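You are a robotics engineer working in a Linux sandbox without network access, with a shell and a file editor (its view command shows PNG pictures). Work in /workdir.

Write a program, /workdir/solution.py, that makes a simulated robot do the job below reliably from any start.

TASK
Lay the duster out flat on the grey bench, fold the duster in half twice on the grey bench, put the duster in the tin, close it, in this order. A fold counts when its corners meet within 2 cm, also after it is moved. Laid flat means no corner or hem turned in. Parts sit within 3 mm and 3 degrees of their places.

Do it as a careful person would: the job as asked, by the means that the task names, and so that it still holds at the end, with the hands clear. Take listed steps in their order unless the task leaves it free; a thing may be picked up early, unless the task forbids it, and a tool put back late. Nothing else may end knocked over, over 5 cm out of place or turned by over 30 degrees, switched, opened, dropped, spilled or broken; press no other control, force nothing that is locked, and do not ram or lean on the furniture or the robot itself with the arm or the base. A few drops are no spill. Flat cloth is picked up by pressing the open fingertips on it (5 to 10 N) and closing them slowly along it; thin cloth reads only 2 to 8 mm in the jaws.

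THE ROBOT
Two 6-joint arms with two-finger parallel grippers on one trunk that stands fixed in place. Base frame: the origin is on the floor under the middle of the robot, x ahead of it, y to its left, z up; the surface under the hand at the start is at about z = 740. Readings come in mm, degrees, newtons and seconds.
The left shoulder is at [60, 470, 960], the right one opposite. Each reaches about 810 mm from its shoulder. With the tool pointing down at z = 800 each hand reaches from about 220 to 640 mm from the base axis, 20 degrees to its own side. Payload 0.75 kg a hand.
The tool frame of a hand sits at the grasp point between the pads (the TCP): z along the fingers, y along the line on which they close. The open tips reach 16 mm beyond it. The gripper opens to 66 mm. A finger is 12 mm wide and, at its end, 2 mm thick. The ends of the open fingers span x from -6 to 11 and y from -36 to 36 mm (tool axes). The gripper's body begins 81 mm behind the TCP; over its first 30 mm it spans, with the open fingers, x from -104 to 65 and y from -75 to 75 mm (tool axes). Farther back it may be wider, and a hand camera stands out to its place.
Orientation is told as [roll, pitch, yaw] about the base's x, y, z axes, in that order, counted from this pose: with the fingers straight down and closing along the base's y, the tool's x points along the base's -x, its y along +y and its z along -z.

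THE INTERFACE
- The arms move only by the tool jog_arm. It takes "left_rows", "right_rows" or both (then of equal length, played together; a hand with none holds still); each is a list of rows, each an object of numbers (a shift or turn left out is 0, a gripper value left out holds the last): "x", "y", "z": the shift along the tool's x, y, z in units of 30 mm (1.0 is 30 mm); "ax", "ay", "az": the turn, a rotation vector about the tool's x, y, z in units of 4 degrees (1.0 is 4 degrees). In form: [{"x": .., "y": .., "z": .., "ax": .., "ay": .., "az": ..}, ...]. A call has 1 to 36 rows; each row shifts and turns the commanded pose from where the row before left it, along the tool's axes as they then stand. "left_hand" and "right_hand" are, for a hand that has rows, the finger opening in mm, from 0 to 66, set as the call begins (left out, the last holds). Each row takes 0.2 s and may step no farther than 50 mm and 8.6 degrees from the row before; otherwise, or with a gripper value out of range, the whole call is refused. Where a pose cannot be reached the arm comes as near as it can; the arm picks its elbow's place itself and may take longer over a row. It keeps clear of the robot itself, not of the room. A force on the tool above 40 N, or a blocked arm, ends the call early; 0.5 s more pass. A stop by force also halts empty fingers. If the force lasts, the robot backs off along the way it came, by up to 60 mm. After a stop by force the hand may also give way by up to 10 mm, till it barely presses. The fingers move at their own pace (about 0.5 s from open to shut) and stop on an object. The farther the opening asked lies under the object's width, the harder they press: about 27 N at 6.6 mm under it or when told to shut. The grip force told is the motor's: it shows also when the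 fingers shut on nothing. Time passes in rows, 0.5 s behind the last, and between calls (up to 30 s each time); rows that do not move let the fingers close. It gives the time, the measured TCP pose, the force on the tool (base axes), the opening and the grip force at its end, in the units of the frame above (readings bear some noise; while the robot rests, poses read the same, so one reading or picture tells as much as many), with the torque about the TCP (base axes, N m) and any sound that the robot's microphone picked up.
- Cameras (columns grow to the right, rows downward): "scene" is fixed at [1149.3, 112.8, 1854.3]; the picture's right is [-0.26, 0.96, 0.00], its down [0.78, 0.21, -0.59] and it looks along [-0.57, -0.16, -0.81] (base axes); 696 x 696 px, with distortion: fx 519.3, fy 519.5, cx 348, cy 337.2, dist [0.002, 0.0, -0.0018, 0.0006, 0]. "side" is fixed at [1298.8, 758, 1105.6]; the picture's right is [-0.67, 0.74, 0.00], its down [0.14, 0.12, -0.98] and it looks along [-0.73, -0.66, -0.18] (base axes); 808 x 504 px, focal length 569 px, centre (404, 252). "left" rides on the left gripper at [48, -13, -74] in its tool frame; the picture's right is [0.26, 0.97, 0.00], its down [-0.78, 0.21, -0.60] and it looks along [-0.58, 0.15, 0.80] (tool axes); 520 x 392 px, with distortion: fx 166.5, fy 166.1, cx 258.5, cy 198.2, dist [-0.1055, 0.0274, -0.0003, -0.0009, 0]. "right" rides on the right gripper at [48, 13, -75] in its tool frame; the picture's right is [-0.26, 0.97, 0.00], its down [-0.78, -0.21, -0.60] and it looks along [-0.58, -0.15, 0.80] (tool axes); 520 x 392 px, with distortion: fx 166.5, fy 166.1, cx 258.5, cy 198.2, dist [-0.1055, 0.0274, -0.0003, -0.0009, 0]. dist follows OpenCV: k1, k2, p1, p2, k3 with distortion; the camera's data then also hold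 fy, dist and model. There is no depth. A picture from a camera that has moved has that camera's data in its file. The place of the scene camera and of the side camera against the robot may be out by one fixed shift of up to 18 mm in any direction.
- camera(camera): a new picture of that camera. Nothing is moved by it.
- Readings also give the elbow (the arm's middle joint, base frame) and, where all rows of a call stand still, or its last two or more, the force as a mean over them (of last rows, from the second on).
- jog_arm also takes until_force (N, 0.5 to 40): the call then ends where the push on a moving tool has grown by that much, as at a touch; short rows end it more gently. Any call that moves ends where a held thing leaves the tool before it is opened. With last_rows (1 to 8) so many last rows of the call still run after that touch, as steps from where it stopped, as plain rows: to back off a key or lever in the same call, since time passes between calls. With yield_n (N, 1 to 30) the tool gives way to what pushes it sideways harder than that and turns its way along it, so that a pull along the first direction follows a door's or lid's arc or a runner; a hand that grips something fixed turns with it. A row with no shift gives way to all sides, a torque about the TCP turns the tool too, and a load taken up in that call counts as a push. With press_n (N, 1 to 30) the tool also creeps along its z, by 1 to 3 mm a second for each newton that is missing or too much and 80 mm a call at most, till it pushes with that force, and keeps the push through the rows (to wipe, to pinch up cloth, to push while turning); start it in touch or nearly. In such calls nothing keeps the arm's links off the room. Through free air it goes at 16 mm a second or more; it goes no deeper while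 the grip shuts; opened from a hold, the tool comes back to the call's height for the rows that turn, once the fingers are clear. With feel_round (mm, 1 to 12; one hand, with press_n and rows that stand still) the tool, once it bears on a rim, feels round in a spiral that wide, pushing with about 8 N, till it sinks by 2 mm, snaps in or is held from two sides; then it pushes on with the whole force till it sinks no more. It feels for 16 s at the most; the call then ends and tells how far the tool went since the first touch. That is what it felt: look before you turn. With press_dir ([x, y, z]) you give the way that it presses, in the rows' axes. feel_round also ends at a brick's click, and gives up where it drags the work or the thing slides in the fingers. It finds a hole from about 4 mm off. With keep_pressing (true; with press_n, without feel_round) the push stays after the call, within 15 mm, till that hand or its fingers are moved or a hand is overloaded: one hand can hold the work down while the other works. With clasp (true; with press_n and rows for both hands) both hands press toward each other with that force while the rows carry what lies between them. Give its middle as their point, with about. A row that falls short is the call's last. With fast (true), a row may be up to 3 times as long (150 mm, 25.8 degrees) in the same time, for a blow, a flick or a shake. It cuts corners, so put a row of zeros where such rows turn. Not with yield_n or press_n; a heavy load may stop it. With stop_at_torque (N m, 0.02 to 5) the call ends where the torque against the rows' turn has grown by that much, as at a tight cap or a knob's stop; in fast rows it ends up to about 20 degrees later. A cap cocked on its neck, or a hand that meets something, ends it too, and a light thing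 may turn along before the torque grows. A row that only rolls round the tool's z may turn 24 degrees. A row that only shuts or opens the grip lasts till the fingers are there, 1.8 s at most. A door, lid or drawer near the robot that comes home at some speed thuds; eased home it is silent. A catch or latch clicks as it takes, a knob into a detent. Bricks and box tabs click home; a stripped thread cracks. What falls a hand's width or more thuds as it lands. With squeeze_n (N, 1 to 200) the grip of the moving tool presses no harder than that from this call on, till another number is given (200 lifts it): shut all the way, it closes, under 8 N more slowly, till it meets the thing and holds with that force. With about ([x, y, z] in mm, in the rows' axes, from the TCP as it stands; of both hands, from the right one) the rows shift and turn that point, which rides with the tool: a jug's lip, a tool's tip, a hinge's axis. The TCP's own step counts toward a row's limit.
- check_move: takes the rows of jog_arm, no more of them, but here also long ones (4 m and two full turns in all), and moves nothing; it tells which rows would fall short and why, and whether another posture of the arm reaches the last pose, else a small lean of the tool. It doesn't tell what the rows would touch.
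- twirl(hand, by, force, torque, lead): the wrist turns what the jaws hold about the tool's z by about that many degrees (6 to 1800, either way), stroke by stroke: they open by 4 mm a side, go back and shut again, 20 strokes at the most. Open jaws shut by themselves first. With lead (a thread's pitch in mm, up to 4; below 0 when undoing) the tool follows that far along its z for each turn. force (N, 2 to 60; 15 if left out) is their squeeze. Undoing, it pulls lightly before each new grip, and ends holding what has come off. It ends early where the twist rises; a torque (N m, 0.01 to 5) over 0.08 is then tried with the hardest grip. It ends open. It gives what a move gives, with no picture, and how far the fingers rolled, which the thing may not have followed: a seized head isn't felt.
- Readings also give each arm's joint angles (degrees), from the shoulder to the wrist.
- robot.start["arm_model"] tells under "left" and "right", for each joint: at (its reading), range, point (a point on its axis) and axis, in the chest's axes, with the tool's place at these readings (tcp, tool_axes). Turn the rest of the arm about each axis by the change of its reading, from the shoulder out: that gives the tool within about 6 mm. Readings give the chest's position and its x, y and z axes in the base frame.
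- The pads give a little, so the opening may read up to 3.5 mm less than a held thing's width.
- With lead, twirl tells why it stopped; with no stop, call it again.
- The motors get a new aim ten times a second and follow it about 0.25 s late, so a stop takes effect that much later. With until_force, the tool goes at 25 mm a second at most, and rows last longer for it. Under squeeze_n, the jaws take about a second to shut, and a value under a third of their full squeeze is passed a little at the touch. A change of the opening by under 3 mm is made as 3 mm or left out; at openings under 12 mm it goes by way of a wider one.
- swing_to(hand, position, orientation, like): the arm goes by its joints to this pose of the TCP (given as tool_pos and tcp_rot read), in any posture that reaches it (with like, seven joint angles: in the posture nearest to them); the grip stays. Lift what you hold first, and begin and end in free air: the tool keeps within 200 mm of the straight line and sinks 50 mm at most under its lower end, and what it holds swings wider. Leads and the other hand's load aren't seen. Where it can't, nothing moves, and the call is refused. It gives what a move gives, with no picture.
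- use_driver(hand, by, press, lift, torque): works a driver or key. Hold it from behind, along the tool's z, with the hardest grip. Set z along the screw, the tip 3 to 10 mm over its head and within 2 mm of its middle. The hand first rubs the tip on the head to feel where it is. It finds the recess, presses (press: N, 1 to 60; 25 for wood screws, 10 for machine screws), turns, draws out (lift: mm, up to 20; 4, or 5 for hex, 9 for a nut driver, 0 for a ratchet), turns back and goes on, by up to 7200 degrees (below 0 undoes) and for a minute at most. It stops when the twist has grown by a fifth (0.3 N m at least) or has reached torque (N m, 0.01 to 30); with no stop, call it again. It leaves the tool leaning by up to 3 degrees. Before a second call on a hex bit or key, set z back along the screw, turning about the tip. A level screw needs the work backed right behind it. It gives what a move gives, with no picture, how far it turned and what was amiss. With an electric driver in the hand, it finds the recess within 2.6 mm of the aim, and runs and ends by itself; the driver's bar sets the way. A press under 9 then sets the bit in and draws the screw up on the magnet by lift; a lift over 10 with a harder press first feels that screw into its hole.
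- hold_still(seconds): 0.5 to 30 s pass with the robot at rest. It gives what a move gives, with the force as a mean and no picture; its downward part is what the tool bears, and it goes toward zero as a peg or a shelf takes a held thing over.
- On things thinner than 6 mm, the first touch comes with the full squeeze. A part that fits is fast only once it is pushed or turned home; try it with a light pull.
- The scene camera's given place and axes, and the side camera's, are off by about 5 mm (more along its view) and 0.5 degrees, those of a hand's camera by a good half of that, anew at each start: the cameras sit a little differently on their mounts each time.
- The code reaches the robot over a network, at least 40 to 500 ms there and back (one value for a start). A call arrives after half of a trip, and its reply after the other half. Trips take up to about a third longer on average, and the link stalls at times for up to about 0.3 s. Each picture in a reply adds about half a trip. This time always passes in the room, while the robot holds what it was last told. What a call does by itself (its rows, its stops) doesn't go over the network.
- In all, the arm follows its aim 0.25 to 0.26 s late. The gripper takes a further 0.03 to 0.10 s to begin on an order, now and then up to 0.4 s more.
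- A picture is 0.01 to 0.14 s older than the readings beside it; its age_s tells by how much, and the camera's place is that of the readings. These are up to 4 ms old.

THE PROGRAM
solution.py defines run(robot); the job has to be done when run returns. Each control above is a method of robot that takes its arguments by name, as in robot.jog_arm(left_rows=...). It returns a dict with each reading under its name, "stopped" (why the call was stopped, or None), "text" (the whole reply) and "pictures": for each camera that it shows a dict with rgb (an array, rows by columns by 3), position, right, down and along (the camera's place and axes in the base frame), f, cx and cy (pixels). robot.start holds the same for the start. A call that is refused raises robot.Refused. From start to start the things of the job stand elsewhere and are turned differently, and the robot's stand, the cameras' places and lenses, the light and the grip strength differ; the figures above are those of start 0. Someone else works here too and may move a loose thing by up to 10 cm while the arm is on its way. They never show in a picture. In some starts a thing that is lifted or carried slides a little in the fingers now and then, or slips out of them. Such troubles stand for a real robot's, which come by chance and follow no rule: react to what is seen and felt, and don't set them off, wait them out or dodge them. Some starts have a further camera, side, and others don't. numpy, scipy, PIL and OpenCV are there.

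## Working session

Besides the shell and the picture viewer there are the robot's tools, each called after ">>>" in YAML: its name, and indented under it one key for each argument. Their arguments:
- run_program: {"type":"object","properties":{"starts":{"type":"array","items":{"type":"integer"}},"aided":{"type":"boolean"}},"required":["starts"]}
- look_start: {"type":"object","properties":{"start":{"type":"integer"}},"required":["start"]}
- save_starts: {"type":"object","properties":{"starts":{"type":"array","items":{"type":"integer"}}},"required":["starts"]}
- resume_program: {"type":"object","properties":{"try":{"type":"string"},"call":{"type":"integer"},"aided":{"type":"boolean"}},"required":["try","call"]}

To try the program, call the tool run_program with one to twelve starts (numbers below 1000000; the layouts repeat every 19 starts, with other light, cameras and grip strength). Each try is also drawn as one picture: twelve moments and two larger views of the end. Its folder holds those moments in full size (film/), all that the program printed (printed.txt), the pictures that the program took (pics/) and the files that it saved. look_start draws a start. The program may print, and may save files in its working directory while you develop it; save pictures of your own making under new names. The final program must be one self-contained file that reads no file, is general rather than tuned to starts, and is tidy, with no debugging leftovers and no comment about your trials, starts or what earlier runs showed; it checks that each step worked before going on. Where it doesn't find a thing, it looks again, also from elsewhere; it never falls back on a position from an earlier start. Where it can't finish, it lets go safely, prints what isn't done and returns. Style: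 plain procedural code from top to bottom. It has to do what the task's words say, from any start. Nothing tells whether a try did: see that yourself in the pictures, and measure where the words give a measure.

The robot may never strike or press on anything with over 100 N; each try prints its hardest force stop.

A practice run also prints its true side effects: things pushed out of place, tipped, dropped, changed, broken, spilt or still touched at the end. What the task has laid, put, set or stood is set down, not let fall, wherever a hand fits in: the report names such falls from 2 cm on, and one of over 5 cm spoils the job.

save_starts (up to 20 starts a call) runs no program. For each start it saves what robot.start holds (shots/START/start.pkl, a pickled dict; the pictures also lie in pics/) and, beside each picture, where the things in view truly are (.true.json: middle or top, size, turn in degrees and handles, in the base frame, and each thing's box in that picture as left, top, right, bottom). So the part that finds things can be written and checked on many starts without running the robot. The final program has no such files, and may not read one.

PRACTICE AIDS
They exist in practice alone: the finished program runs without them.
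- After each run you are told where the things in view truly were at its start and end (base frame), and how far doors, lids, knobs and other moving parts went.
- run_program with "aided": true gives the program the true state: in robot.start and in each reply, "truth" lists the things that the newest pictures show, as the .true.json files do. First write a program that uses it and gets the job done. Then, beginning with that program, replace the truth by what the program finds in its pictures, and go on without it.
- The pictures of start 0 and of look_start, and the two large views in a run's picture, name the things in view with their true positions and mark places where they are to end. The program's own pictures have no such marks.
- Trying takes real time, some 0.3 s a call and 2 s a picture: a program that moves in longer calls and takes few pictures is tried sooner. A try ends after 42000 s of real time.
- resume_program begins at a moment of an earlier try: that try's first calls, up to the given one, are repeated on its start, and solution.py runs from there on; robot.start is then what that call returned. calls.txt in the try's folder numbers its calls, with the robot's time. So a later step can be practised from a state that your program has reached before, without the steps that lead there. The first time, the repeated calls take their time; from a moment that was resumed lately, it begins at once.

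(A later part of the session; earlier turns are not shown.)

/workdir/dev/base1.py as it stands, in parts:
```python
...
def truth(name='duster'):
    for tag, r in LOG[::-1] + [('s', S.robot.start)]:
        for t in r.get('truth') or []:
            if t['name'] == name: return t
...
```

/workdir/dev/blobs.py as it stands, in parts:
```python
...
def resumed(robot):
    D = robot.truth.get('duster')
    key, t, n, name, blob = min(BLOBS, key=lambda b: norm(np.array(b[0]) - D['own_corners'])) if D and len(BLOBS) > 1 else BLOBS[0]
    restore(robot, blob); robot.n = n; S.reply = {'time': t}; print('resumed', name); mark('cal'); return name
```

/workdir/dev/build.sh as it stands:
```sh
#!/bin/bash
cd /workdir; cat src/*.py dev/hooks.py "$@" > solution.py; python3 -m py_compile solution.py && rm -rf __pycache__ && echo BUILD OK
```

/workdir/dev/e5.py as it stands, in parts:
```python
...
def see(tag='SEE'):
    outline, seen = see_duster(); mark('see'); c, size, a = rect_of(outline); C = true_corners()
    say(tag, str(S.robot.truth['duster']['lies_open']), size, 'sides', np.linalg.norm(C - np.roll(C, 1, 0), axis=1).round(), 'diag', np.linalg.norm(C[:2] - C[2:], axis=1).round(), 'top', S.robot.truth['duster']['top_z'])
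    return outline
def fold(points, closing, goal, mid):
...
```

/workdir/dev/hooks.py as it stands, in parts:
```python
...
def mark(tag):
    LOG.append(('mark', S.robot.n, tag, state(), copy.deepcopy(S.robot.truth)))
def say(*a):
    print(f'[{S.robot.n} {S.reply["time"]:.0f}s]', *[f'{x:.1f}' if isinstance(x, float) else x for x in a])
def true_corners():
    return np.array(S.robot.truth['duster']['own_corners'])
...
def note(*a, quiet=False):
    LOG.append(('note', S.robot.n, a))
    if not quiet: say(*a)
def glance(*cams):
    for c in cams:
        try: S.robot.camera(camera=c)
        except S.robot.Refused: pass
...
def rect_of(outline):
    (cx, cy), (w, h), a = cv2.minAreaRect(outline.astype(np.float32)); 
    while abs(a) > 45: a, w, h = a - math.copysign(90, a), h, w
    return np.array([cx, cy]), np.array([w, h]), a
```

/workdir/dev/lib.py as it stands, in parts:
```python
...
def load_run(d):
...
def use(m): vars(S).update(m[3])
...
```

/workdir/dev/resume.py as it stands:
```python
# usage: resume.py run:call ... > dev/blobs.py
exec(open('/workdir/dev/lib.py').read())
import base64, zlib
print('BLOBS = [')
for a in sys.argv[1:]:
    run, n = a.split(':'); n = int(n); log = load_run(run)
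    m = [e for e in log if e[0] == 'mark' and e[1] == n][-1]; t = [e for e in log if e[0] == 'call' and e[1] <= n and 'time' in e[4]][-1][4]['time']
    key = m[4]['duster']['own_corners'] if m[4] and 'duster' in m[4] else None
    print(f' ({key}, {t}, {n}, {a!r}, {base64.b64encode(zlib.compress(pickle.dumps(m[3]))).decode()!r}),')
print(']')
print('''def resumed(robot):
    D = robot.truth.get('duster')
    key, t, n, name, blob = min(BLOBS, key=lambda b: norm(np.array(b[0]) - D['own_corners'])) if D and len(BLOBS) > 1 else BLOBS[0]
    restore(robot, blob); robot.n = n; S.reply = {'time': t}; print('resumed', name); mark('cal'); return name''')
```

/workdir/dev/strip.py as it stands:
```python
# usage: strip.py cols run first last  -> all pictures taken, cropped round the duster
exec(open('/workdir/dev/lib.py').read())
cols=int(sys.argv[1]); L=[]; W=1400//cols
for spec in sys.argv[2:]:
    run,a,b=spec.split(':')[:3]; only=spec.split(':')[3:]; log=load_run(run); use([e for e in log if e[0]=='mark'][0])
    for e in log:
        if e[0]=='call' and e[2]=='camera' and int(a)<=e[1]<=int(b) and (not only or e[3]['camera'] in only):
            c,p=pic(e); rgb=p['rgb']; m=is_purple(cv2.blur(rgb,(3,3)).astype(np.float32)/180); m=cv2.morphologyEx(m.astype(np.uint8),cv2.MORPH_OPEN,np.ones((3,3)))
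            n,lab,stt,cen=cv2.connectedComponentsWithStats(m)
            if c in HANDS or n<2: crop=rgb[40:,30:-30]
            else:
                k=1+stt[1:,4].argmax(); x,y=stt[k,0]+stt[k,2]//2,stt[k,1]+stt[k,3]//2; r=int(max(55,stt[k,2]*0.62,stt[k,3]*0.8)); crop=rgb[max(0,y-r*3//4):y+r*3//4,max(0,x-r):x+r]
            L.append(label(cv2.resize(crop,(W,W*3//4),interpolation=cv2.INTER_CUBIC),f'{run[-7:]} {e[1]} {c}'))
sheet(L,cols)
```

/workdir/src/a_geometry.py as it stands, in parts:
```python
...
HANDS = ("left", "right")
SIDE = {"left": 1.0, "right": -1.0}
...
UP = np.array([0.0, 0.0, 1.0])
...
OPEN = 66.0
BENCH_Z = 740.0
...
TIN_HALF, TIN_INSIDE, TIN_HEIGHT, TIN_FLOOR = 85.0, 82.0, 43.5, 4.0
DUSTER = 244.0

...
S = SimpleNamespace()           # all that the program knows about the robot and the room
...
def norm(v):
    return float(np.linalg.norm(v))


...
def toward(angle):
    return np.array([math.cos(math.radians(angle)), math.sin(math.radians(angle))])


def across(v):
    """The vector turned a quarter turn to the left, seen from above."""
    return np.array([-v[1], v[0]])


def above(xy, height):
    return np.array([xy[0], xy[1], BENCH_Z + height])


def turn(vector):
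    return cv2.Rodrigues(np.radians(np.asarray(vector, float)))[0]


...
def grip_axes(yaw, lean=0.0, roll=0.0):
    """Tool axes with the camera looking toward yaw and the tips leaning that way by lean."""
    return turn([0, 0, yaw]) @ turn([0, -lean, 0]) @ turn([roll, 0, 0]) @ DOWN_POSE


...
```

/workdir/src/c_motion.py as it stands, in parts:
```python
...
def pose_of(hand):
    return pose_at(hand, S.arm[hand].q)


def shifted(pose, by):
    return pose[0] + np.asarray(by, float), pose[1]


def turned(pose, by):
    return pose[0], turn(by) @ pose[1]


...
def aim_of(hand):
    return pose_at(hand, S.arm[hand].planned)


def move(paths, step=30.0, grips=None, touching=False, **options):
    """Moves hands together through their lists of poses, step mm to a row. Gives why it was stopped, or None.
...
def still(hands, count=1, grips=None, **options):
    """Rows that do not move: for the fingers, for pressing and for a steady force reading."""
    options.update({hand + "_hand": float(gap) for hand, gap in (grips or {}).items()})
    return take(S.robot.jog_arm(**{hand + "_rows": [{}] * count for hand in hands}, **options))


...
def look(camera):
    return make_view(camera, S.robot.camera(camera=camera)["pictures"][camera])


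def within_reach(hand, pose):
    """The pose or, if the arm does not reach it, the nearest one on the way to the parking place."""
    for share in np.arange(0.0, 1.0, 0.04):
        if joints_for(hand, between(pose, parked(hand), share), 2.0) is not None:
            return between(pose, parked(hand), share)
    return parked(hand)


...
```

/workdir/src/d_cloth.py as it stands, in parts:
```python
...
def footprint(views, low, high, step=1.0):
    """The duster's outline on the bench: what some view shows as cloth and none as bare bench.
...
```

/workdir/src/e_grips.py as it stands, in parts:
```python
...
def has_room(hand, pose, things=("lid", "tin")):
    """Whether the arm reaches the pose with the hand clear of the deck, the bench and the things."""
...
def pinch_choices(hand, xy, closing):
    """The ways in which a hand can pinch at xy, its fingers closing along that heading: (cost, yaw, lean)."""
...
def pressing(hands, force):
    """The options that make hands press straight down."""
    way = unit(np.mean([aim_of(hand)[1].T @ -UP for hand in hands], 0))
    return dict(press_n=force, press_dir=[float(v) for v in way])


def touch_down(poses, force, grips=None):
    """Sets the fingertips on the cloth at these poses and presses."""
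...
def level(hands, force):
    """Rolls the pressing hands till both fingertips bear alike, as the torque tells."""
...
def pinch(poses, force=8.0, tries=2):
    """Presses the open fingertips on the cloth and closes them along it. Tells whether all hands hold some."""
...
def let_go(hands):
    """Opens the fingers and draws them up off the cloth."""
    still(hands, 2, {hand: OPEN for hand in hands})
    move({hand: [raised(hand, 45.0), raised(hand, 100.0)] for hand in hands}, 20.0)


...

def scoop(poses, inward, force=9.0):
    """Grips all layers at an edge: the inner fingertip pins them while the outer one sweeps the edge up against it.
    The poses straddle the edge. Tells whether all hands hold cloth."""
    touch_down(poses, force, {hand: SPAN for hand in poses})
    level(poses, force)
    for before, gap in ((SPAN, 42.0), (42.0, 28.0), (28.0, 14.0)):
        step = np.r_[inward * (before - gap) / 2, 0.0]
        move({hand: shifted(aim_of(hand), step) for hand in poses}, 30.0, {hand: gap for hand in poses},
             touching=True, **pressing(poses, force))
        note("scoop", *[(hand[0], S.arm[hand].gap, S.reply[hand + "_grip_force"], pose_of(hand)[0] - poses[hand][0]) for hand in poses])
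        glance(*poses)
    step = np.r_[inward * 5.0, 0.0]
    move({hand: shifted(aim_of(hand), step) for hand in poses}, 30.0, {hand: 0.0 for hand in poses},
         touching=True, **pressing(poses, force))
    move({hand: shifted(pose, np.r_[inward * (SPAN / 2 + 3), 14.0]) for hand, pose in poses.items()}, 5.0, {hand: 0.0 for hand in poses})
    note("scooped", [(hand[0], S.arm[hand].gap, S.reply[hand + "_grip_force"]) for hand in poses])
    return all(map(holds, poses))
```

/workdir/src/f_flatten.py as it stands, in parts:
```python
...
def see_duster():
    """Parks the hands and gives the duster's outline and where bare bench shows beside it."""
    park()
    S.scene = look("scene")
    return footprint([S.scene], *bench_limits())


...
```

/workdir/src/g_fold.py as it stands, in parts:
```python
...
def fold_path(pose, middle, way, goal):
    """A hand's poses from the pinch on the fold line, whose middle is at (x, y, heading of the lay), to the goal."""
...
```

```bash
cd /workdir && cat src/b_things.py dev/lib.py dev/sees.py dev/e4.py; cat dev/blobs.py | cut -c1-300
```

```text
# ---------------------------------------------------------------- finding the bench, the lid and the tin

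def square_corners(thing, half):
    a, b = half * toward(thing[2]), half * toward(thing[2] + 90)
    return thing[:2] + np.array([a + b, b - a, -a - b, a - b])


def bench_limits(margin=0.0):
    reach = np.array(BENCH_HALF) - margin
    return S.things["bench"][:2] - reach, S.things["bench"][:2] + reach


def find_bench(view):
    """The bench's (x, y, yaw): the place where grey lies inside its outline and none outside."""
    step, low = 4.0, np.array([0.0, -900.0])
    plan = plan_view(view, low, (1100.0, 900.0), 0.0, step)
    other = is_blue(plan) | (is_dark(plan) & (plan.max(-1) > 0))
    evidence = is_grey(plan, 0.7).astype(np.float32) - other
    inside = np.full([int(2 * half / step) - 10 for half in BENCH_HALF], 0.03, np.float32)
    shape = np.pad(np.pad(inside, 5, constant_values=1), 5, constant_values=-1)
    match = cv2.matchTemplate(evidence.astype(np.float32), shape, cv2.TM_CCORR)
    best = np.array(np.unravel_index(match.argmax(), match.shape))
    return np.r_[low + step * (best + (np.array(shape.shape) - 1) / 2), 0.0]


def match_polygons(evidence, polygons, step):
    """For each place, the mean evidence inside the polygons (mm round it) less that in a band round them."""
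    radius = int(190 / step)
    mask = np.zeros((2 * radius + 1,) * 2, np.uint8)
    for polygon in polygons:
        cv2.fillPoly(mask, [np.round((polygon[:, ::-1] / step + radius) * 16).astype(np.int32)], 1, shift=4)
    band = cv2.dilate(mask, np.ones((7, 7), np.uint8)) - mask
    shape = (mask / mask.sum() - band / band.sum()).astype(np.float32)
    return cv2.matchTemplate(np.pad(evidence.astype(np.float32), radius), shape, cv2.TM_CCORR)


def best_square(match_at, low, step):
    """Score and (x, y, yaw) of the best match over all turns of a square."""
    best = -np.inf, None
    for yaw in np.arange(-45.0, 45.0, 3.0):
        match = match_at(yaw)
        if match.max() > best[0]:
            best = match.max(), np.r_[low + step * np.array(np.unravel_index(match.argmax(), match.shape)), yaw]
    return best


def find_lid(view, height=LID_TOP):
    low, high = bench_limits(5.0)
    blue = is_blue(plan_view(view, low, high, height, 3.0))
    score, lid = best_square(
        lambda yaw: match_polygons(blue, [square_corners(np.array([0, 0, yaw]), LID_HALF)], 3.0), low, 3.0)
    return lid if score > 0.5 else None


def find_tin(view):
    """Looks for the tin's sharp rim and its four walls, which are darker than the bench."""
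    low, high = bench_limits(5.0)
    plan = plan_view(view, low, high, TIN_HEIGHT, 3.0)
    light = plan.mean(-1)
    other = cv2.dilate((is_blue(plan) | is_purple(plan) | (plan.max(-1) < 0.27)).astype(np.uint8), np.ones((3, 3)))
    shade = np.clip(1 - light / cv2.dilate(cv2.blur(light, (3, 3)), np.ones((25, 25))).clip(0.5), 0, 0.5)
    sharp = np.clip(cv2.morphologyEx(light, cv2.MORPH_GRADIENT, np.ones((3, 3))), 0, 0.25)
    shade, sharp = np.where(other, 0.05, shade), np.where(other, 0.03, sharp)
    score, tin = 0.0, (low + high) / 2
    for _ in range(2):
        lean = (view.place[:2] - tin[:2]) * TIN_HEIGHT / (view.place[2] - BENCH_Z)

        def match_at(yaw):
            rim = square_corners(np.array([0, 0, yaw]), TIN_INSIDE + 2)
            edges = [rim[[i - 1, i]] for i in range(4)]
            walls = [np.vstack([edge, edge[::-1] + lean]) for edge in edges]
            return match_polygons(shade, walls, 3.0) + 2 * match_polygons(sharp, edges, 3.0)

        score, tin = best_square(match_at, low, 3.0)
    return tin if score > 0.15 else None


def outline_points(name, thing, view, lift=0.0):
    """Points on the thing's straight edges as the view sees them, and their outward directions."""
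    halves = {"bench": BENCH_HALF, "lid": (LID_HALF,) * 2, "tin": (TIN_INSIDE,) * 2}[name]
    points, normals = [], []
    for k in range(4):
        out, length = toward(thing[2] + 90 * k), halves[(k + 1) % 2] - 13
        middle = thing[:2] + halves[k % 2] * out
        facing = (view.place[:2] - middle) @ out / (view.place[2] - BENCH_Z - lift)
        if facing > {"bench": np.inf, "lid": 0.3, "tin": -0.2}[name]:
            continue
        height = {"bench": 0.0, "lid": LID_TOP - LID_PLATE * (facing > 0), "tin": TIN_HEIGHT}[name] + lift
        for along in np.linspace(-length, length, 40 if name == "bench" else 20):
            points.append(above(middle + along * across(out), height))
            normals.append(np.r_[out, 0.0])
    points, normals = np.reshape(points, (-1, 3)), np.reshape(normals, (-1, 3))
    return points, np.cross(UP, normals), normals


def finger_points(view):
    """Points on the outline of the open fingertips, with the edges' and the outward directions."""
    points, tangents, normals = [], [], []
    for side in (1.0, -1.0):
        for start, end, out in FINGER_EDGES:
            start, end, out = (np.array(v) * [1, side, 1] for v in (start, end, out))
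            for share in np.linspace(0, 1, 6):
                points.append(start + share * (end - start))
                tangents.append(unit(end - start))
                normals.append(out)
    return view.tcp + np.array(points) @ view.tool.T, np.array(tangents) @ view.tool.T, np.array(normals) @ view.tool.T


def edge_misses(view, name, points, tangents, normals, reach):
    """Seeks each edge point within reach pixels. Gives the points found, by how many pixels
    the model lies outside them, and how that changes as a point moves."""
    if not len(points):
        return points, np.zeros(0), points
    at = project(view, points)
    along = unit(project(view, points + tangents) - at)
    out = along[:, ::-1] * [1, -1]
    out *= np.sign(((project(view, points + normals) - at) * out).sum(1))[:, None]
    gap = 5 if view.name == "scene" or name == "finger" else 7
    steps = np.arange(-2 * reach - gap, 2 * reach + gap + 1) / 2
    line = at[:, None] + steps[None, :, None] * out[:, None]
    profile = sum(sample(view.image, line + side * along[:, None]) for side in (-1.0, 0.0, 1.0)) / 3
    slope = 2 * gaussian_filter1d(profile[..., 0], 1.5, axis=1, order=1)[:, gap:-gap]
    inner, outer = profile[:, :-2 * gap], profile[:, 2 * gap:]
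    if name == "bench":
        slope, fits = -slope, is_grey(inner) & is_blue(outer)
        if view.name == "scene":
            fits |= is_grey(inner) & (outer.min(-1) < 0.45) & (normals[:, :1] > -0.5)
    elif name == "lid":
        fits = is_blue(inner) & is_grey(outer, 0.45)
    elif name == "tin":
        fits = is_grey(outer) & (inner.min(-1) > 0.24) & (inner.max(-1) < 1.35 * inner.min(-1))
    else:
        fits = is_dark(inner) & (outer.min(-1) > 0.55)
    rows = np.arange(len(points))
    best = np.clip((slope * fits).argmax(1), 1, slope.shape[1] - 2)
    before, peak, after = slope[rows, best - 1], slope[rows, best], slope[rows, best + 1]
    found = fits[rows, best] & (peak > 0.03) & (peak >= before) & (peak >= after)
    found &= unit(points - view.place) @ view.axes[:, 2] > 0.45
    misses = -(steps[gap:-gap][best] + 0.25 * (before - after) / np.minimum(before - 2 * peak + after, -1e-6))
    rates = np.stack([((project(view, points + 0.1 * e) - at) * out).sum(1) * 10 for e in np.eye(3)], 1)
    return points[found], misses[found], rates[found]


def thing_rates(thing, points, rates):
    """How edge misses change with the thing's x, y and yaw."""
    return np.c_[rates[:, :2], np.radians(np.cross(points - above(thing, 0), rates)[:, 2])]


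def fit_thing(name, thing, views, lift=0.0):
    """Refines a thing's (x, y, yaw) on its edges. Gives it with the number of edge points that agree."""
    thing = np.array(thing, float)
    for reach in (12, 8, 5, 3, 2):
        normal, pull, agree = np.diag([0.01, 0.01, 0.05]), np.zeros(3), 0
        for view in views:
            points, misses, rates = edge_misses(view, name, *outline_points(name, thing, view, lift), reach)
            rows, weights = thing_rates(thing, points, rates), 1 / (1 + (misses / max(0.6, reach / 3)) ** 2)
            normal += rows.T @ (rows * weights[:, None])
            pull -= rows.T @ (weights * misses)
            agree += int((abs(misses) < 1.2).sum())
        thing += np.linalg.solve(normal, pull)
    return thing, agree


def adjust(views):
    """Fits the arms' joint offsets, all cameras' places and the three things to the edges in the views.
    Gives for each camera the share of its edge points that agree."""
    spreads = {"scene": [14, 14, 14, 0.5, 0.5, 0.5]}
    spreads.update({(view.name, name): [0.2] for view in views for name in list(S.things) + ["finger"]})
    spreads.update({name: [60, 60, 10] for name in S.things})
    spreads.update({hand: [0.7, 0.8, 1.0, 2.5, 2.5, 3, 2.5, 2.5, 3, 0.3, 0.3, 0.3] for hand in HANDS})
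    spreads.update({i: [0.07, 0.1, 0.1, 0.25, 0.2, 0.15] for i in range(len(views))})
    ends = np.cumsum([len(s) for s in spreads.values()])
    part = {key: slice(end - len(spreads[key]), end) for key, end in zip(spreads, ends)}
    firmness = 1 / np.concatenate(list(spreads.values())) ** 2
    first, x = {name: thing.copy() for name, thing in S.things.items()}, np.zeros(ends[-1])
    for reach in (30, 30, 24, 18, 12, 8, 6, 4, 3, 3, 2, 2, 0):
        S.scene_error = x[part["scene"]].copy()
        for hand in HANDS:
            S.arm[hand].offset, S.arm[hand].mount_error = np.split(x[part[hand]].copy(), 2)
        S.things = {name: first[name] + x[part[name]] for name in first}
        normal, pull, agree = np.diag(firmness), -firmness * x, {}
        for i, view in enumerate(views):
            place_camera(view, x[part[i]])
            on_hand = view.name in HANDS
            for name in list(S.things) + ["finger"] * on_hand:
                model = finger_points(view) if name == "finger" else outline_points(name, S.things[name], view)
                span = max(3, reach if on_hand else reach // 4)
                points, misses, rates = edge_misses(view, name, *model, min(span, 10) if name == "finger" else span)
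                if len(points) < 5:
                    continue
                rows = np.zeros((len(points), len(x)))
                camera = -np.c_[rates, np.radians(np.cross(points - view.place, rates))]
                blur = part[view.name, name].start
                rows[:, blur], misses = 1.0, misses + x[blur]
                if on_hand:
                    rows[:, part[view.name]][:, 6:] = np.c_[camera[:, :3] @ view.tool, camera[:, 3:] @ view.tool]
                else:
                    rows[:, part["scene"]] = camera
                if name != "finger":
                    rows[:, part[name]] = thing_rates(S.things[name], points, rates)
                    agree.setdefault(view.name, []).extend(abs(misses) < 1.0)
                    if on_hand:
                        rows[:, part[view.name]][:, :6] = rows[:, part[i]] = camera @ view.rates
                weights = 1 / (1 + (misses / max(0.5, span / 3)) ** 2)
                normal += rows.T @ (rows * weights[:, None])
                pull -= rows.T @ (weights * misses)
        x += np.linalg.solve(normal, pull)
    return {name: (float(np.mean(good)), len(good)) for name, good in agree.items()}
import glob, pickle, json, sys, time
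from PIL import Image
for f in sorted(glob.glob('/workdir/src/*.py')): exec(compile(open(f).read(), f, 'exec'))
np.set_printoptions(precision=1, suppress=True, linewidth=200)
def load_start(st):
    s = pickle.load(open(f'/workdir/shots/{st}/start.pkl', 'rb'))
    S.arm = {h: load_arm(h, s) for h in HANDS}; S.scene_error = np.zeros(6)
    T = {t['name']: t for t in json.load(open(f'/workdir/shots/{st}/pics/000_scene.true.json'))['things']}
    return s, {'bench': np.r_[T['grey bench']['top'][:2], 0.], 'lid': np.r_[T['blue lid']['centre'][:2], T['blue lid']['yaw']], 'tin': np.r_[T['tin']['centre'][:2], T['tin']['yaw']]}
def diff(a, b): return None if a is None else np.r_[a[:2]-b[:2], wrap(a[2]-b[2], 90)]
def u8(im): return (np.clip(im*190, 0, 255)).astype(np.uint8)
def sheet(L, cols, name='m'):
    h = max(i.shape[0] for i in L); w = max(i.shape[1] for i in L); out = np.zeros((h*math.ceil(len(L)/cols), w*cols, 3), np.uint8)
    for k, i in enumerate(L): out[k//cols*h:k//cols*h+i.shape[0], k%cols*w:k%cols*w+i.shape[1]] = i
    Image.fromarray(out).save(f'/workdir/pics/{name}.png')
def load_run(d):
    d = f'/workdir/runs/{d}'; log = pickle.load(open(d + '/log.pkl', 'rb'))
    files = sorted(f for f in glob.glob(d + '/pics/*.png') if not f.split('/')[-1].startswith('000_'))
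    k = len(files) - sum(len(e[4]['pictures']) for e in log if e[0] == 'call')
    for e in log:
        if e[0] == 'call':
            for c, p in e[4]['pictures'].items():
                p['file'] = files[k] if k < len(files) else None; k += 1
    return log
def pic(e):
    c, p = next(iter(e[4]['pictures'].items())); return c, dict(p, rgb=np.array(Image.open(p['file']).convert('RGB')))
def view_of(e): return make_view(*pic(e))
def use(m): vars(S).update(m[3])
def label(im, t, y=14):
    im = np.ascontiguousarray(im); cv2.putText(im, t, (3, y), 0, 0.45, (255, 0, 0), 1); return im
def P(x,h):
    ax=Rotation.from_euler("xyz",x[4][h+"_tcp_rot"],degrees=True).as_matrix()@DOWN_POSE
    return pose_at(h,inverse(S.arm[h],np.array(x[4][h+'_tool_pos']),ax))
def trace(run,a,b,hands=HANDS):
    log=load_run(run); use([e for e in log if e[0]=='mark'][0])
    for e in log:
        if e[0]=='call' and a<=e[1]<=b:
            if e[2]=='camera':
                d=[t for t in e[4].get('truth') or [] if t['name']=='duster']
                print(e[1],'cam',e[3]['camera'],np.array(d[0]['own_corners']).astype(int).tolist() if d else '')
            else:
                print(e[1],f"{e[4]['time']:.0f}s",*[f"{h[0]} {P(e,h)[0]-[0,0,740]} yaw{heading(-P(e,h)[1][:,0]):.0f} z{P(e,h)[1][:2,2]*57} F{e[4][h+'_wrist_force'][2]:.0f} g{e[4][h+'_finger_gap']}" for h in hands], e[4]['stopped'] or '', [l for l in e[4]['text'].split('\n') if ':' not in l or 'row' in l] or '')
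exec(open('dev/lib.py').read())
L=[]; cols=int(sys.argv[1])
for run in sys.argv[2:]:
    log=load_run(run)
    for e in log:
        if e[0]=='mark' and e[2] in('see',):
            use(e); c=[x for x in log if x[0]=='call' and x[1]<=e[1] and 'scene' in x[4]['pictures']][-1]; v=view_of(c); lo=np.array([190,-230.]); st=1.5
            im=label(u8(plan_view(v,lo,lo+[420,450],1.5,st)),f'{run} {e[1]}')
            if e[4]:
              for k,p in enumerate(np.array(e[4]['duster']['own_corners'])):
                q=((p[:2]-lo)[::-1]/st).astype(int); cv2.circle(im,tuple(map(int,q)),3,(255,0,0),1); cv2.putText(im,f'{k}:{p[2]-740:.0f}',(int(q[0])+4,int(q[1])),0,0.45,(255,255,0),1)
            L.append(im)
    L+= [L[-1]*0]*(-len(L)%cols)
sheet(L,cols)
INSET = 18.0
def lid_aside():
    lid = S.things['lid']
    if square_corners(lid, LID_HALF)[:, 1].min() < 230: move_lid('left', np.array([min(lid[0], 480.), 420., lid[2]]))
def flat_body(robot):
    lid_aside()
    for rnd in range(4):
        outline, seen = see_duster(); mark('see'); c, size, a = rect_of(outline)
        op = robot.truth['duster']['lies_open']
        say('SEE', str(op), size, str(round(cv2.contourArea(outline.astype(np.float32)) / 240**2, 2)))
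        if rnd == 2: break
        pair = choose_pair(outline, seen)
        if pair is None: say('no pair'); break
        C = true_corners(); D = {h: np.linalg.norm(C[:, :2] - g.corner.place, axis=1) for h, g in pair[1].items()}
        say(pair[0], *[f'{h[0]} c{d.argmin()}/{d.min():.0f}' for h, d in D.items()])
        if not (pinch_corners(pair[1]) and spread(*pair)): let_go(HANDS)
def lid_body(robot):
    outline, seen = see_duster(); c = outline.mean(0); h = 'left'
    ch = sorted(pinch_choices(h, c + [20, 0], 90) + pinch_choices(h, c + [20, 0], 0)); pose = above(c + [20, 0], 0), grip_axes(*ch[0][1:])
    move({h: shifted(pose, 100 * UP)}, 40.0); pinch({h: pose})
    to = above((330, 560), 200), grip_axes(0)
    move({h: [raised(h, 190), to, shifted(to, -160 * UP)]}, 40.0); let_go([h]); park()
    locate('lid'); locate('tin'); say(*gauge())
    move_lid('left', np.array([340., max(10., square_corners(S.things['tin'], 85)[:, 1].max() + 140), S.things['tin'][2]])); park(); say('moved', gauge()[0])
    locate('lid'); mark('handover'); put_lid_on('right'); park(); look('scene')
def body(robot):
    k = layout(robot); begin(robot); calibrate(); mark('cal')
    (lid_body if k in (0, 1, 5, 12, 16) else flat_body)(robot)
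def run(robot): dev_run(robot, body)
BLOBS = [
 ([[398.0, 108.0, 741.0], [408.0, -130.0, 753.0], [417.0, -118.0, 745.0], [393.0, 116.0, 747.0]], 137.0, 105, '011_start17:105', 'eJzFlmlUE1cUxwMhIEupFo+itVpaW9Sj0aPnuBV8j1qQQopLRCoVMMuEiWSdTEDgqCiCoQYbw9AjliMutRylIohtFT28Ee0igmAXrFCLhYpSEKwV6aY2mTd0JXT50vchN2/m3vv+7859v5ksj8IzfgJubGCmWH1NCkJHJBEUpa
]
def resumed(robot):
    D = robot.truth.get('duster')
    key, t, n, name, blob = min(BLOBS, key=lambda b: norm(np.array(b[0]) - D['own_corners'])) if D and len(BLOBS) > 1 else BLOBS[0]
    restore(robot, blob); robot.n = n; S.reply = {'time': t}; print('resumed', name); mark('cal'); return name
```

```bash
cd /workdir && cat runs/011_start17/printed.txt | tail -30; cat runs/013_start17/printed.txt | tail -30; python3 - <<'E'
import json,glob
print(json.dumps(json.load(open(sorted(glob.glob('shots/0/pics/*scene.true.json')+glob.glob('shots/0/*scene.true.json'))[0])))[:3000])
E
```

```text
resumed 008_start17:77
[78 105s] SEE 1.0 [234.4 237.4] sides [246. 224. 226. 231.] diag [347. 308.] top 754.0
[80 109s] left [ 8.8 -7. ]
[81 109s] right [12.8 -9.2]
[92 123s] pinch [('l', 2.3, 3.1), ('r', 1.9, 2.9)]
[95 125s] up50 [ 378.  122.  741.  395. -102.  741.  530. -123.  741.  538.  113.  741.]
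[98 127s] hang [ 404.  106.  741.  451. -125.  764.  446. -119.  755.  452.  118.  772.]
[101 131s] down [ 398.  108.  741.  407. -130.  752.  416. -118.  745.  391.  117.  748.]
[105 137s] F1 0.51 [128.5 252.4] sides [ 11. 239.  17. 235.] diag [227. 247.] top 761.0
[105 137s] [ 398.  108.  741.  408. -130.  753.  417. -118.  745.  393.  116.  747.]
[107 140s] left [ 1.3 -1. ]
[116 153s] pinch [('l', 2.3, 16.4)]
[119 154s] up50 [409. 113. 741. 377. -87. 755. 398. -69. 741. 377.  91. 743.]
[122 157s] hang [404.  29. 741. 352. -73. 755. 401. -66. 782. 348.  -9. 744.]
[125 161s] down [401.  27. 741. 337.   2. 776. 396.  20. 759. 346.  20. 741.]
[129 167s] F2 0.22 [128.5 131.6] sides [59. 82. 61. 58.] diag [32. 44.] top 777.0
[129 167s] [403.  24. 741. 335. -11. 770. 394.   3. 763. 344.  21. 741.]
wall 483
resumed 011_start17:105
[106 137s] F1 0.51 [128.6 252.3] sides [ 11. 239.  17. 235.] diag [227. 247.] top 761.0
[108 140s] [2.7 4.5] [125.4 250.5]
[116 152s] pinch [('r', 1.9, 16.0)]
[119 153s] edge [ 399.  121.  741.  403. -115.  756.  419.  -49.  742.  360.  104.  742.]
[124 158s] open [ 405.  122.  741.  404. -116.  756.  423.  -53.  741.  366.  113.  742.]
[133 171s] pinch [('r', 2.0, 21.3)]
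[138 173s] up50 [ 409.  106.  741.  354. -118.  756.  419.  -53.  761.  384.   76.  743.]
Traceback (most recent call last):
  File "solution.py", line 1166, in dev_run
    body(spy)
    ~~~~^^^^^
  File "solution.py", line 1259, in body
    move({h: path[1:3]}, 14.0); glance('side', 'scene'); corners('hang')
    ~~~~^^^^^^^^^^^^^^^^^^^^^^
  File "solution.py", line 536, in move
    tracks[hand] += joint_leg(hand, tracks[hand][-1], leg[1], count)
                    ~~~~~~~~~^^^^^^^^^^^^^^^^^^^^^^^^^^^^^^^^^^^^^^^
  File "solution.py", line 500, in joint_leg
    raise Trouble(f"the {hand} hand cannot reach {np.round(goal[0])}")
<run_path>.Trouble: the right hand cannot reach [357.  69. 852.]

wall 281
{"time_s": 0.0, "things": [{"name": "duster", "centre": [447.0, -36.0, 756.0], "corners": [[350.0, 13.0, 746.0], [529.0, -138.0, 741.0], [541.0, -14.0, 741.0], [374.0, 51.0, 759.0]], "top_z": 788.0, "own_corners": [[350.0, 13.0, 746.0], [440.0, -22.0, 741.0], [552.0, -108.0, 741.0], [541.0, -14.0, 741.0]], "lies_open": 0.34, "box": [316, 345, 405, 407]}, {"name": "grey bench", "top": [530.0, -40.0, 740.0], "size": [1180.0, 680.0], "yaw": -90.0}, {"name": "box", "top": [499.0, -421.0, 744.0], "size": [164.0, 164.0], "yaw": 51.0}, {"name": "tin", "centre": [499.0, -421.0, 762.0], "size": [170.0, 170.0, 45.0], "yaw": 51.0, "tilt": 0, "foot_top_z": [740.0, 785.0], "box": [169, 312, 260, 395]}, {"name": "blue lid", "centre": [447.0, 228.0, 757.0], "size": [174.0, 174.0, 34.0], "yaw": -44.0, "tilt": 0, "foot_top_z": [740.0, 774.0], "box": [421, 357, 518, 439]}]}
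```

```bash
cd /workdir && cat > dev/e7.py <<'E'
def corners(tag): say(tag, true_corners().ravel())
def body(robot):
    resumed(robot); c, size, a = rect_of(see('F1')); h = 'left'; u = toward(a); v = across(u)
    p = c + u * 0 + v * (size[1] / 2 - 22); pose = above(p, 0), grip_axes(a, 24); assert has_room(h, pose)
    move({h: shifted(pose, 90 * UP)}, 40.0, {h: OPEN}); o = footprint([look(h)], c - 200, c + 200)[0]
    band = o[abs((o - p) @ u) < 8]; hi, lo = ((band - p) @ v).max(), ((band - p) @ v).min(); say(hi, lo)
    pose = shifted(pose, np.r_[v * (hi - 22), 0])
    scoop({h: pose}, -v); glance('side', h); corners('got')
    start = shifted(pose, np.r_[-v * 28, 0]); R = 122 - 50
    def at(s, z, roll): return within_reach(h, turned(shifted(start, np.r_[-v * s, z]), np.r_[u * roll, 0]))
    move({h: [at(25, 42, 0), at(R, 60, 0)]}, 10.0); glance('side', h); corners('top')
    move({h: [at(2 * R - 30, 42, 0), at(2 * R - 4, 14, 0)]}, 10.0); glance('side', h); corners('over'); say(pose_of(h)[0] - start[0])
    still([h], 2, {h: 40.}); glance('side', h); corners('open')
    move({h: [at(2 * R + 20, 16, 0), at(2 * R + 20, 80, 0)]}, 10.0); glance('side', h); see('F2'); corners('')
E
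dev/build.sh dev/blobs.py dev/e5.py dev/e7.py
```

```text
BUILD OK
```

>>> resume_program:
  try: "011_start17"
  call: 105
  aided: true

```text
start 17: the program ran to its end; ended at 171 s after 36 calls; force stops 0; side effects: none; picture: runs/015_start17/film.png
truly, at the start (base frame, mm): duster middle [425.0, 25.0, 755.0], its own corners [[331.0, 84.0, 743.0], [420.0, 42.0, 741.0], [519.0, -79.0, 741.0], [515.0, 62.0, 741.0]], 35% lying open; grey bench top [580.0, 60.0, 740.0], turned -90.0 degrees; box top [430.0, -285.0, 744.0], turned 156.0 degrees; tin middle [430.0, -285.0, 762.0], turned 156.0 degrees; blue lid middle [524.0, 327.0, 757.0], turned -71.0 degrees
truly, at the end (base frame, mm): duster middle [366.0, -59.0, 746.0], its own corners [[416.0, -24.0, 777.0], [411.0, -128.0, 753.0], [420.0, -114.0, 743.0], [415.0, -116.0, 745.0]], 28% lying open; grey bench top [580.0, 60.0, 740.0], turned -90.0 degrees; box top [430.0, -285.0, 744.0], turned 156.0 degrees; tin middle [430.0, -285.0, 762.0], turned 156.0 degrees; blue lid middle [478.0, 427.0, 757.0], turned -71.0 degrees
resumed 011_start17:105
[106 137s] F1 0.51 [129.2 252.3] sides [ 11. 239.  17. 235.] diag [227. 247.] top 761.0
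[108 140s] 19.8 -210.6
[118 152s] scoop ('l', 41.4, 0.1, array([  5.6, -12. ,   4.6]))
[120 153s] scoop ('l', 28.4, 0.1, array([  6.6, -18.7,   4.7]))
[122 154s] scoop ('l', 14.3, 0.1, array([  7.5, -25.2,   5.1]))
[125 157s] scooped [('l', 2.8, 20.8)]
[127 157s] got [ 400.   93.  748.  409. -125.  754.  419. -112.  743.  379.   86.  766.]
[130 160s] top [ 380.   41.  799.  411. -128.  753.  420. -114.  743.  394.   14.  813.]
[133 163s] over [ 399.  -24.  790.  411. -128.  753.  420. -114.  743.  401.  -48.  783.]
[133 163s] [  10.4 -124.7   23.2]
[136 165s] open [ 413.  -14.  767.  411. -128.  753.  420. -114.  743.  405.  -52.  777.]
[141 171s] F2 0.28 [127.9 137.3] sides [ 97. 107.  19.   6.] diag [96. 15.] top 777.0
[141 171s]  [ 416.  -24.  777.  411. -128.  753.  420. -114.  743.  415. -116.  745.]
wall 255
```

```bash
cd /workdir && python3 dev/strip.py 4 015_start17:107:141
```

```text
(no output)
```

View /workdir/pics/m.png

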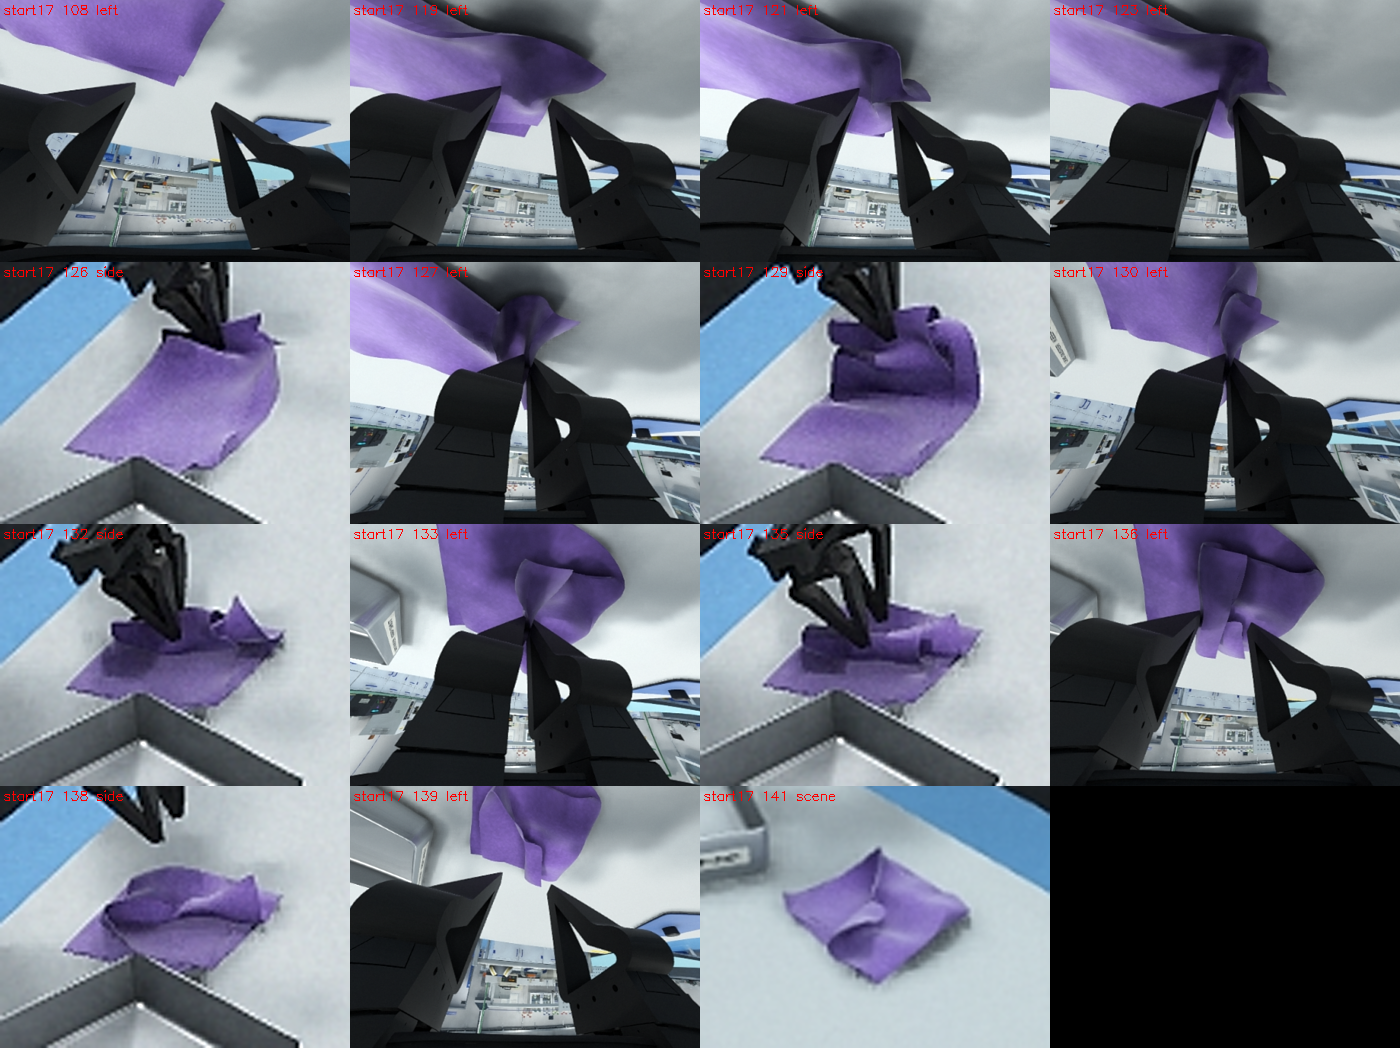

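```bash
cd /workdir && cat runs/012_start13/printed.txt | tail -8 | cut -c1-200; python3 dev/resume.py 012_start13:161 > dev/blobs.py; python3 - <<'E'
exec(open('/workdir/dev/lib.py').read())
log=load_run('012_start13'); m=[e for e in log if e[0]=='mark'][-1]; use(m); print(m[1],m[2],S.things, m[4]['duster'])
for h,p in (('left',(340,-65)),('left',(340,-45)),('right',(340,57)),('right',(320,57)),('left',(330,-65))):
    print(h,p,[(round(y),l) for c,y,l in sorted(pinch_choices(h,np.array(p,float),90))])
E
```

```text
[123 177s] SEE 0.82 [216.8 245.3] sides [246. 181. 234. 203.] diag [307. 307.] top 762.0
[123 177s] smooth 299.8 296.5 [ 45.6  -3.8 -12.6   2.6]
[136 194s] SEE 0.87 [233.4 234.8] sides [237. 198. 232. 236.] diag [307. 331.] top 758.0
[136 194s] smooth 285.8 317.5 [ -2.2 -21.4  39.4  23.8]
[149 210s] SEE 1.0 [244.  239.9] sides [245. 246. 245. 245.] diag [350. 343.] top 747.0
[149 210s] smooth 335.1 332.8 [ 8.  -3.2 -1.8  4.3]
[161 226s] SEE 1.0 [243.9 241.4] sides [247. 248. 246. 247.] diag [350. 349.] top 744.0
wall 370
161 end {'bench': array([476.4,   3. ,  -0.3]), 'lid': array([276. , 420. ,   5.4]), 'tin': array([ 272.5, -323.6,    2.8])} {'name': 'duster', 'centre': [373.0, 14.0, 741.0], 'corners': [[220.0, 98.0, 743.0], [287.0, -139.0, 741.0], [525.0, -72.0, 741.0], [459.0, 166.0, 741.0]], 'top_z': 744.0, 'own_corners': [[459.0, 166.0, 741.0], [220.0, 98.0, 743.0], [287.0, -139.0, 741.0], [525.0, -72.0, 741.0]], 'lies_open': 1.0}
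left (340, -65) [(0, 24.0), (-180, -12.0), (0, 34.0)]
left (340, -45) [(0, 12.0), (-180, 0.0), (0, 24.0), (-180, -12.0), (0, 34.0)]
right (340, 57) [(0, 12.0), (0, 24.0), (180, -12.0), (0, 34.0)]
right (320, 57) [(0, 12.0), (0, 24.0), (0, 34.0)]
left (330, -65) [(0, 12.0), (0, 24.0), (-180, -12.0), (0, 34.0)]
```

```bash
cd /workdir && sed -i 's/^DUSTER = 244.0/DUSTER = 245.0/' src/a_geometry.py && cat >> src/d_cloth.py <<'E'


def fit_box(points, box, firmness=(0.01, 0.01)):
    """Fits a rectangle (x, y, yaw, length along yaw, width) to outline points, keeping its sizes as firmly as told."""
    first, box = np.array(box, float), np.array(box, float)
    stiff = np.r_[0.01, 0.01, 0.01, firmness]
    for reach in (30.0, 20.0, 12.0, 8.0, 5.0):
        normal, pull = np.diag(stiff), stiff * (first - box)
        for k in range(4):
            out = toward(box[2] + 90 * k)
            depth, along = (points - box[:2]) @ out - box[3 + k % 2] / 2, (points - box[:2]) @ across(out)
            near = (abs(depth) < reach) & (abs(along) < box[4 - k % 2] / 2 - 8)
            rows = np.tile(np.r_[out, 0.0, 0.5 * (k % 2 == 0), 0.5 * (k % 2)], (near.sum(), 1))
            rows[:, 2] = -np.radians(along[near])
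            weights = 1 / (1 + (3 * depth[near] / reach) ** 2)
            normal += rows.T @ (rows * weights[:, None])
            pull += rows.T @ (weights * depth[near])
        box += np.linalg.solve(normal, pull)
    return box


def see_box(camera, box, firmness=(0.01, 0.01)):
    """The duster's rectangle as a camera now shows it, or None."""
    reach = max(box[3:]) * 0.75 + 30
    outline, seen = footprint([look(camera)], box[:2] - reach, box[:2] + reach)
    return None if outline is None or seen.sum() < 100 else fit_box(outline[seen], box, firmness)
E
cat > dev/e8.py <<'E'
def corners(tag):
    C = true_corners(); D = np.linalg.norm(C[:, None, :2] - C[None, :, :2], axis=2)
    say(tag, C.astype(int).ravel(), 'near', np.sort(D, 1)[:, 1].round(), 'max', D.max().round(), 'top', S.robot.truth['duster']['top_z'])
def box_of(outline):
    c, size, a = rect_of(outline); return fit_box(outline, np.r_[c, a, size])
def fold1(goal):
    box = box_of(see()); c, a = box[:2], box[2]; mid = np.r_[c, a + 180]; say(box)
    poses = fold({h: c + SIDE[h] * toward(a + 90) * 106 for h in HANDS}, a, goal, mid)
    move({h: shifted(poses[h], 110 * UP) for h in HANDS}, 40.0, {h: OPEN for h in HANDS})
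    for h in HANDS:
        b = see_box(h, np.r_[box[:3], DUSTER, DUSTER], (1e4 * 0 + .01, 300)); say(h, b)
        poses[h] = above(b[:2] + SIDE[h] * toward(b[2] + 90) * 106, 0), poses[h][1]
    pinch(poses, 9.0); mark('pinched')
    paths = {h: fold_path(poses[h], mid, 0, goal) for h in HANDS}
    move({h: p[:3] for h, p in paths.items()}, 14.0); glance('side', 'scene'); corners('hang')
    move({h: p[3:] for h, p in paths.items()}, 14.0); glance('side', 'left'); corners('down')
    let_go(HANDS)
def body(robot):
    resumed(robot); fold1(np.array([290., 40., 180.])); say(box_of(see('F1'))); corners('F1'); glance('side')
E
dev/build.sh dev/blobs.py dev/e5.py dev/e8.py
```

```text
BUILD OK
```

>>> resume_program:
  try: "012_start13"
  call: 161
  aided: true

```text
start 13: the program ran to its end; ended at 262 s after 25 calls; force stops 0; side effects: none; picture: runs/016_start13/film.png
truly, at the start (base frame, mm): duster middle [273.0, -1.0, 755.0], its own corners [[196.0, 92.0, 754.0], [280.0, 30.0, 741.0], [334.0, -120.0, 741.0], [377.0, 8.0, 741.0]], 39% lying open; grey bench top [480.0, 10.0, 740.0], turned -90.0 degrees; box top [281.0, -322.0, 744.0], turned -177.0 degrees; tin middle [281.0, -322.0, 762.0], turned -177.0 degrees; blue lid middle [282.0, 264.0, 757.0], turned -85.0 degrees
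truly, at the end (base frame, mm): duster middle [343.0, 47.0, 741.0], its own corners [[394.0, 172.0, 741.0], [394.0, 170.0, 741.0], [403.0, -74.0, 741.0], [406.0, -74.0, 742.0]], 52% lying open; grey bench top [480.0, 10.0, 740.0], turned -90.0 degrees; box top [281.0, -322.0, 744.0], turned -177.0 degrees; tin middle [281.0, -322.0, 762.0], turned -177.0 degrees; blue lid middle [277.0, 424.0, 757.0], turned -85.0 degrees
resumed 012_start13:161
[162 226s] SEE 1.0 [243.9 240.9] sides [247. 248. 246. 247.] diag [350. 349.] top 744.0
[162 226s] [366.2   8.7  15.  238.5 238.5]
[164 231s] left [362.7   4.   14.6 243.2 245.4]
[165 231s] right [367.7  14.3  14.8 241.3 245. ]
[175 245s] pinch [('l', 2.2, 23.6), ('r', 2.2, 7.6)]
[178 249s] hang [442 170 754 424 170 753 435 -76 754 439 -76 754] near [18. 18.  4.  4.] max 246.0 top 876.0
[181 253s] down [395 172 742 394 170 741 403 -74 741 406 -74 742] near [2. 2. 3. 3.] max 246.0 top 772.0
[185 261s] F1 0.52 [120.7 239.3] sides [246.   2. 244.   3.] diag [246. 244.] top 745.0
[185 261s] [333.1  41.2   2.  116.3 237.4]
[185 261s] F1 [394 172 741 394 170 741 403 -74 741 406 -74 742] near [2. 2. 3. 3.] max 246.0 top 745.0
wall 290
```

```bash
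cd /workdir && python3 dev/resume.py 016_start13:185 > dev/blobs.py && python3 - <<'E'
import re
s=open('src/e_grips.py').read()
i=s.index('def scoop(')
s=s[:i]+'''def scoop(poses, inward, span, force=9.0):
    """Grips all layers at an edge: the inner fingertip pins them while the outer one sweeps the edge up against it.
    The poses straddle the edge. Tells whether all hands hold cloth."""
    touch_down(poses, force, {hand: span for hand in poses})
    level(poses, force)
    gaps = np.linspace(span, 0.0, 5)
    for before, gap in zip(gaps, gaps[1:]):
        step = np.r_[inward * (before - max(gap, 3.0)) / 2, 0.0]
        move({hand: shifted(aim_of(hand), step) for hand in poses}, 30.0, {hand: gap for hand in poses},
             touching=True, **pressing(poses, force))
    S.floor = {hand: pose_of(hand)[0][2] for hand in poses}
    move({hand: shifted(pose, np.r_[inward * (span / 2 + 3), 14.0]) for hand, pose in poses.items()}, 5.0, {hand: 0.0 for hand in poses})
    note("scooped", [(hand[0], S.arm[hand].gap, S.reply[hand + "_grip_force"], S.floor[hand]) for hand in poses])
    return all(map(holds, poses))
'''
open('src/e_grips.py','w').write(s)
E
cat > dev/e9.py <<'E'
def body(robot):
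    resumed(robot); box = box_of(see_duster()[0]); h = 'left'; G = 42.; span = 50.
    def plan(box):
        w = toward(box[2] + 90); end = box[:2] - w * box[4] / 2
        return w, end, end + w * (G - span / 2)
    w, end, p = plan(box); lean = 24.
    move({h: (above(p + w * 30, 110), grip_axes(box[2], lean))}, 40.0, {h: OPEN})
    box = see_box(h, np.r_[box[:4], DUSTER]); say(box); w, end, p = plan(box); u = -across(w)
    pose = above(p, 0), grip_axes(box[2], lean)
    scoop({h: pose}, w, span); glance('side', h); corners('got')
    z0 = S.floor[h] - BENCH_Z - 1; L = DUSTER
    def at(s, z, roll, lean=lean): return above(end + w * s, z + z0), turn(np.r_[-u * roll, 0]) @ grip_axes(box[2], lean)
    move({h: [at(G + 25, 45, 0), at(L / 2, 68, 10, 18)]}, 10.0); glance('side', h); corners('top')
    move({h: [at(L - G - 28, 48, 25, 12), at(L - G, 14, 30, 10)]}, 10.0); glance('side', h); corners('over'); say(pose_of(h)[0] - at(L - G, 14, 0)[0])
    S.x = dict(end=end, w=w, u=u, z0=z0, yaw=box[2]); mark('over')
    still([h], 2, {h: 30.}); glance('side', h); corners('open')
    move({h: [at(L - G + 30, 9, 0, 10)]}, 6.0); glance('side', h); corners('mid')
    move({h: [at(L - G + 85, 9, 0, 10)]}, 10.0); glance('side', h); corners('swept')
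    move({h: [at(L - G + 60, 100, 0, 10)]}, 30.0);  glance('side', h); corners('F2')
E
dev/build.sh dev/blobs.py dev/e5.py dev/e8.py dev/e9.py
```

```text
BUILD OK
```

>>> resume_program:
  try: "016_start13"
  call: 185
  aided: true

```text
start 13: the program ran to its end; ended at 285 s after 20 calls; force stops 0; side effects: lens cloth is still touched; picture: runs/017_start13/film.png
truly, at the start (base frame, mm): duster middle [273.0, -1.0, 755.0], its own corners [[196.0, 92.0, 754.0], [280.0, 30.0, 741.0], [334.0, -120.0, 741.0], [377.0, 8.0, 741.0]], 39% lying open; grey bench top [480.0, 10.0, 740.0], turned -90.0 degrees; box top [281.0, -322.0, 744.0], turned -177.0 degrees; tin middle [281.0, -322.0, 762.0], turned -177.0 degrees; blue lid middle [282.0, 264.0, 757.0], turned -85.0 degrees
truly, at the end (base frame, mm): duster middle [339.0, 87.0, 761.0], its own corners [[408.0, 172.0, 742.0], [408.0, 173.0, 741.0], [379.0, 13.0, 797.0], [392.0, 27.0, 804.0]], 34% lying open; grey bench top [480.0, 10.0, 740.0], turned -90.0 degrees; box top [281.0, -322.0, 744.0], turned -177.0 degrees; tin middle [281.0, -322.0, 762.0], turned -177.0 degrees; blue lid middle [277.0, 424.0, 757.0], turned -85.0 degrees
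resumed 016_start13:185
[188 265s] [330.1  39.4   1.8 121.8 241.5]
[200 280s] scooped [('l', 1.9, 26.9, np.float64(743.3802119845906))]
[202 280s] got [396 162 742 395 163 741 374 -78 741 385 -74 751] near [ 1.  1. 12. 12.] max 242.0 top 767.0
[205 284s] top [408 172 742 408 173 741 379  13 797 392  27 804] near [ 1.  1. 19. 19.] max 163.0 top 831.0
Traceback (most recent call last):
  File "solution.py", line 1208, in dev_run
    body(spy)
    ~~~~^^^^^
  File "solution.py", line 1321, in body
    move({h: [at(L - G - 28, 48, 25, 12), at(L - G, 14, 30, 10)]}, 10.0); glance('side', h); corners('over'); say(pose_of(h)[0] - at(L - G, 14, 0)[0])
    ~~~~^^^^^^^^^^^^^^^^^^^^^^^^^^^^^^^^^^^^^^^^^^^^^^^^^^^^^^^^^^^^^^^^
  File "solution.py", line 536, in move
    tracks[hand] += joint_leg(hand, tracks[hand][-1], leg[1], count)
                    ~~~~~~~~~^^^^^^^^^^^^^^^^^^^^^^^^^^^^^^^^^^^^^^^
  File "solution.py", line 500, in joint_leg
    raise Trouble(f"the {hand} hand cannot reach {np.round(goal[0])}")
<run_path>.Trouble: the left hand cannot reach [328. 122. 756.]

wall 282
```

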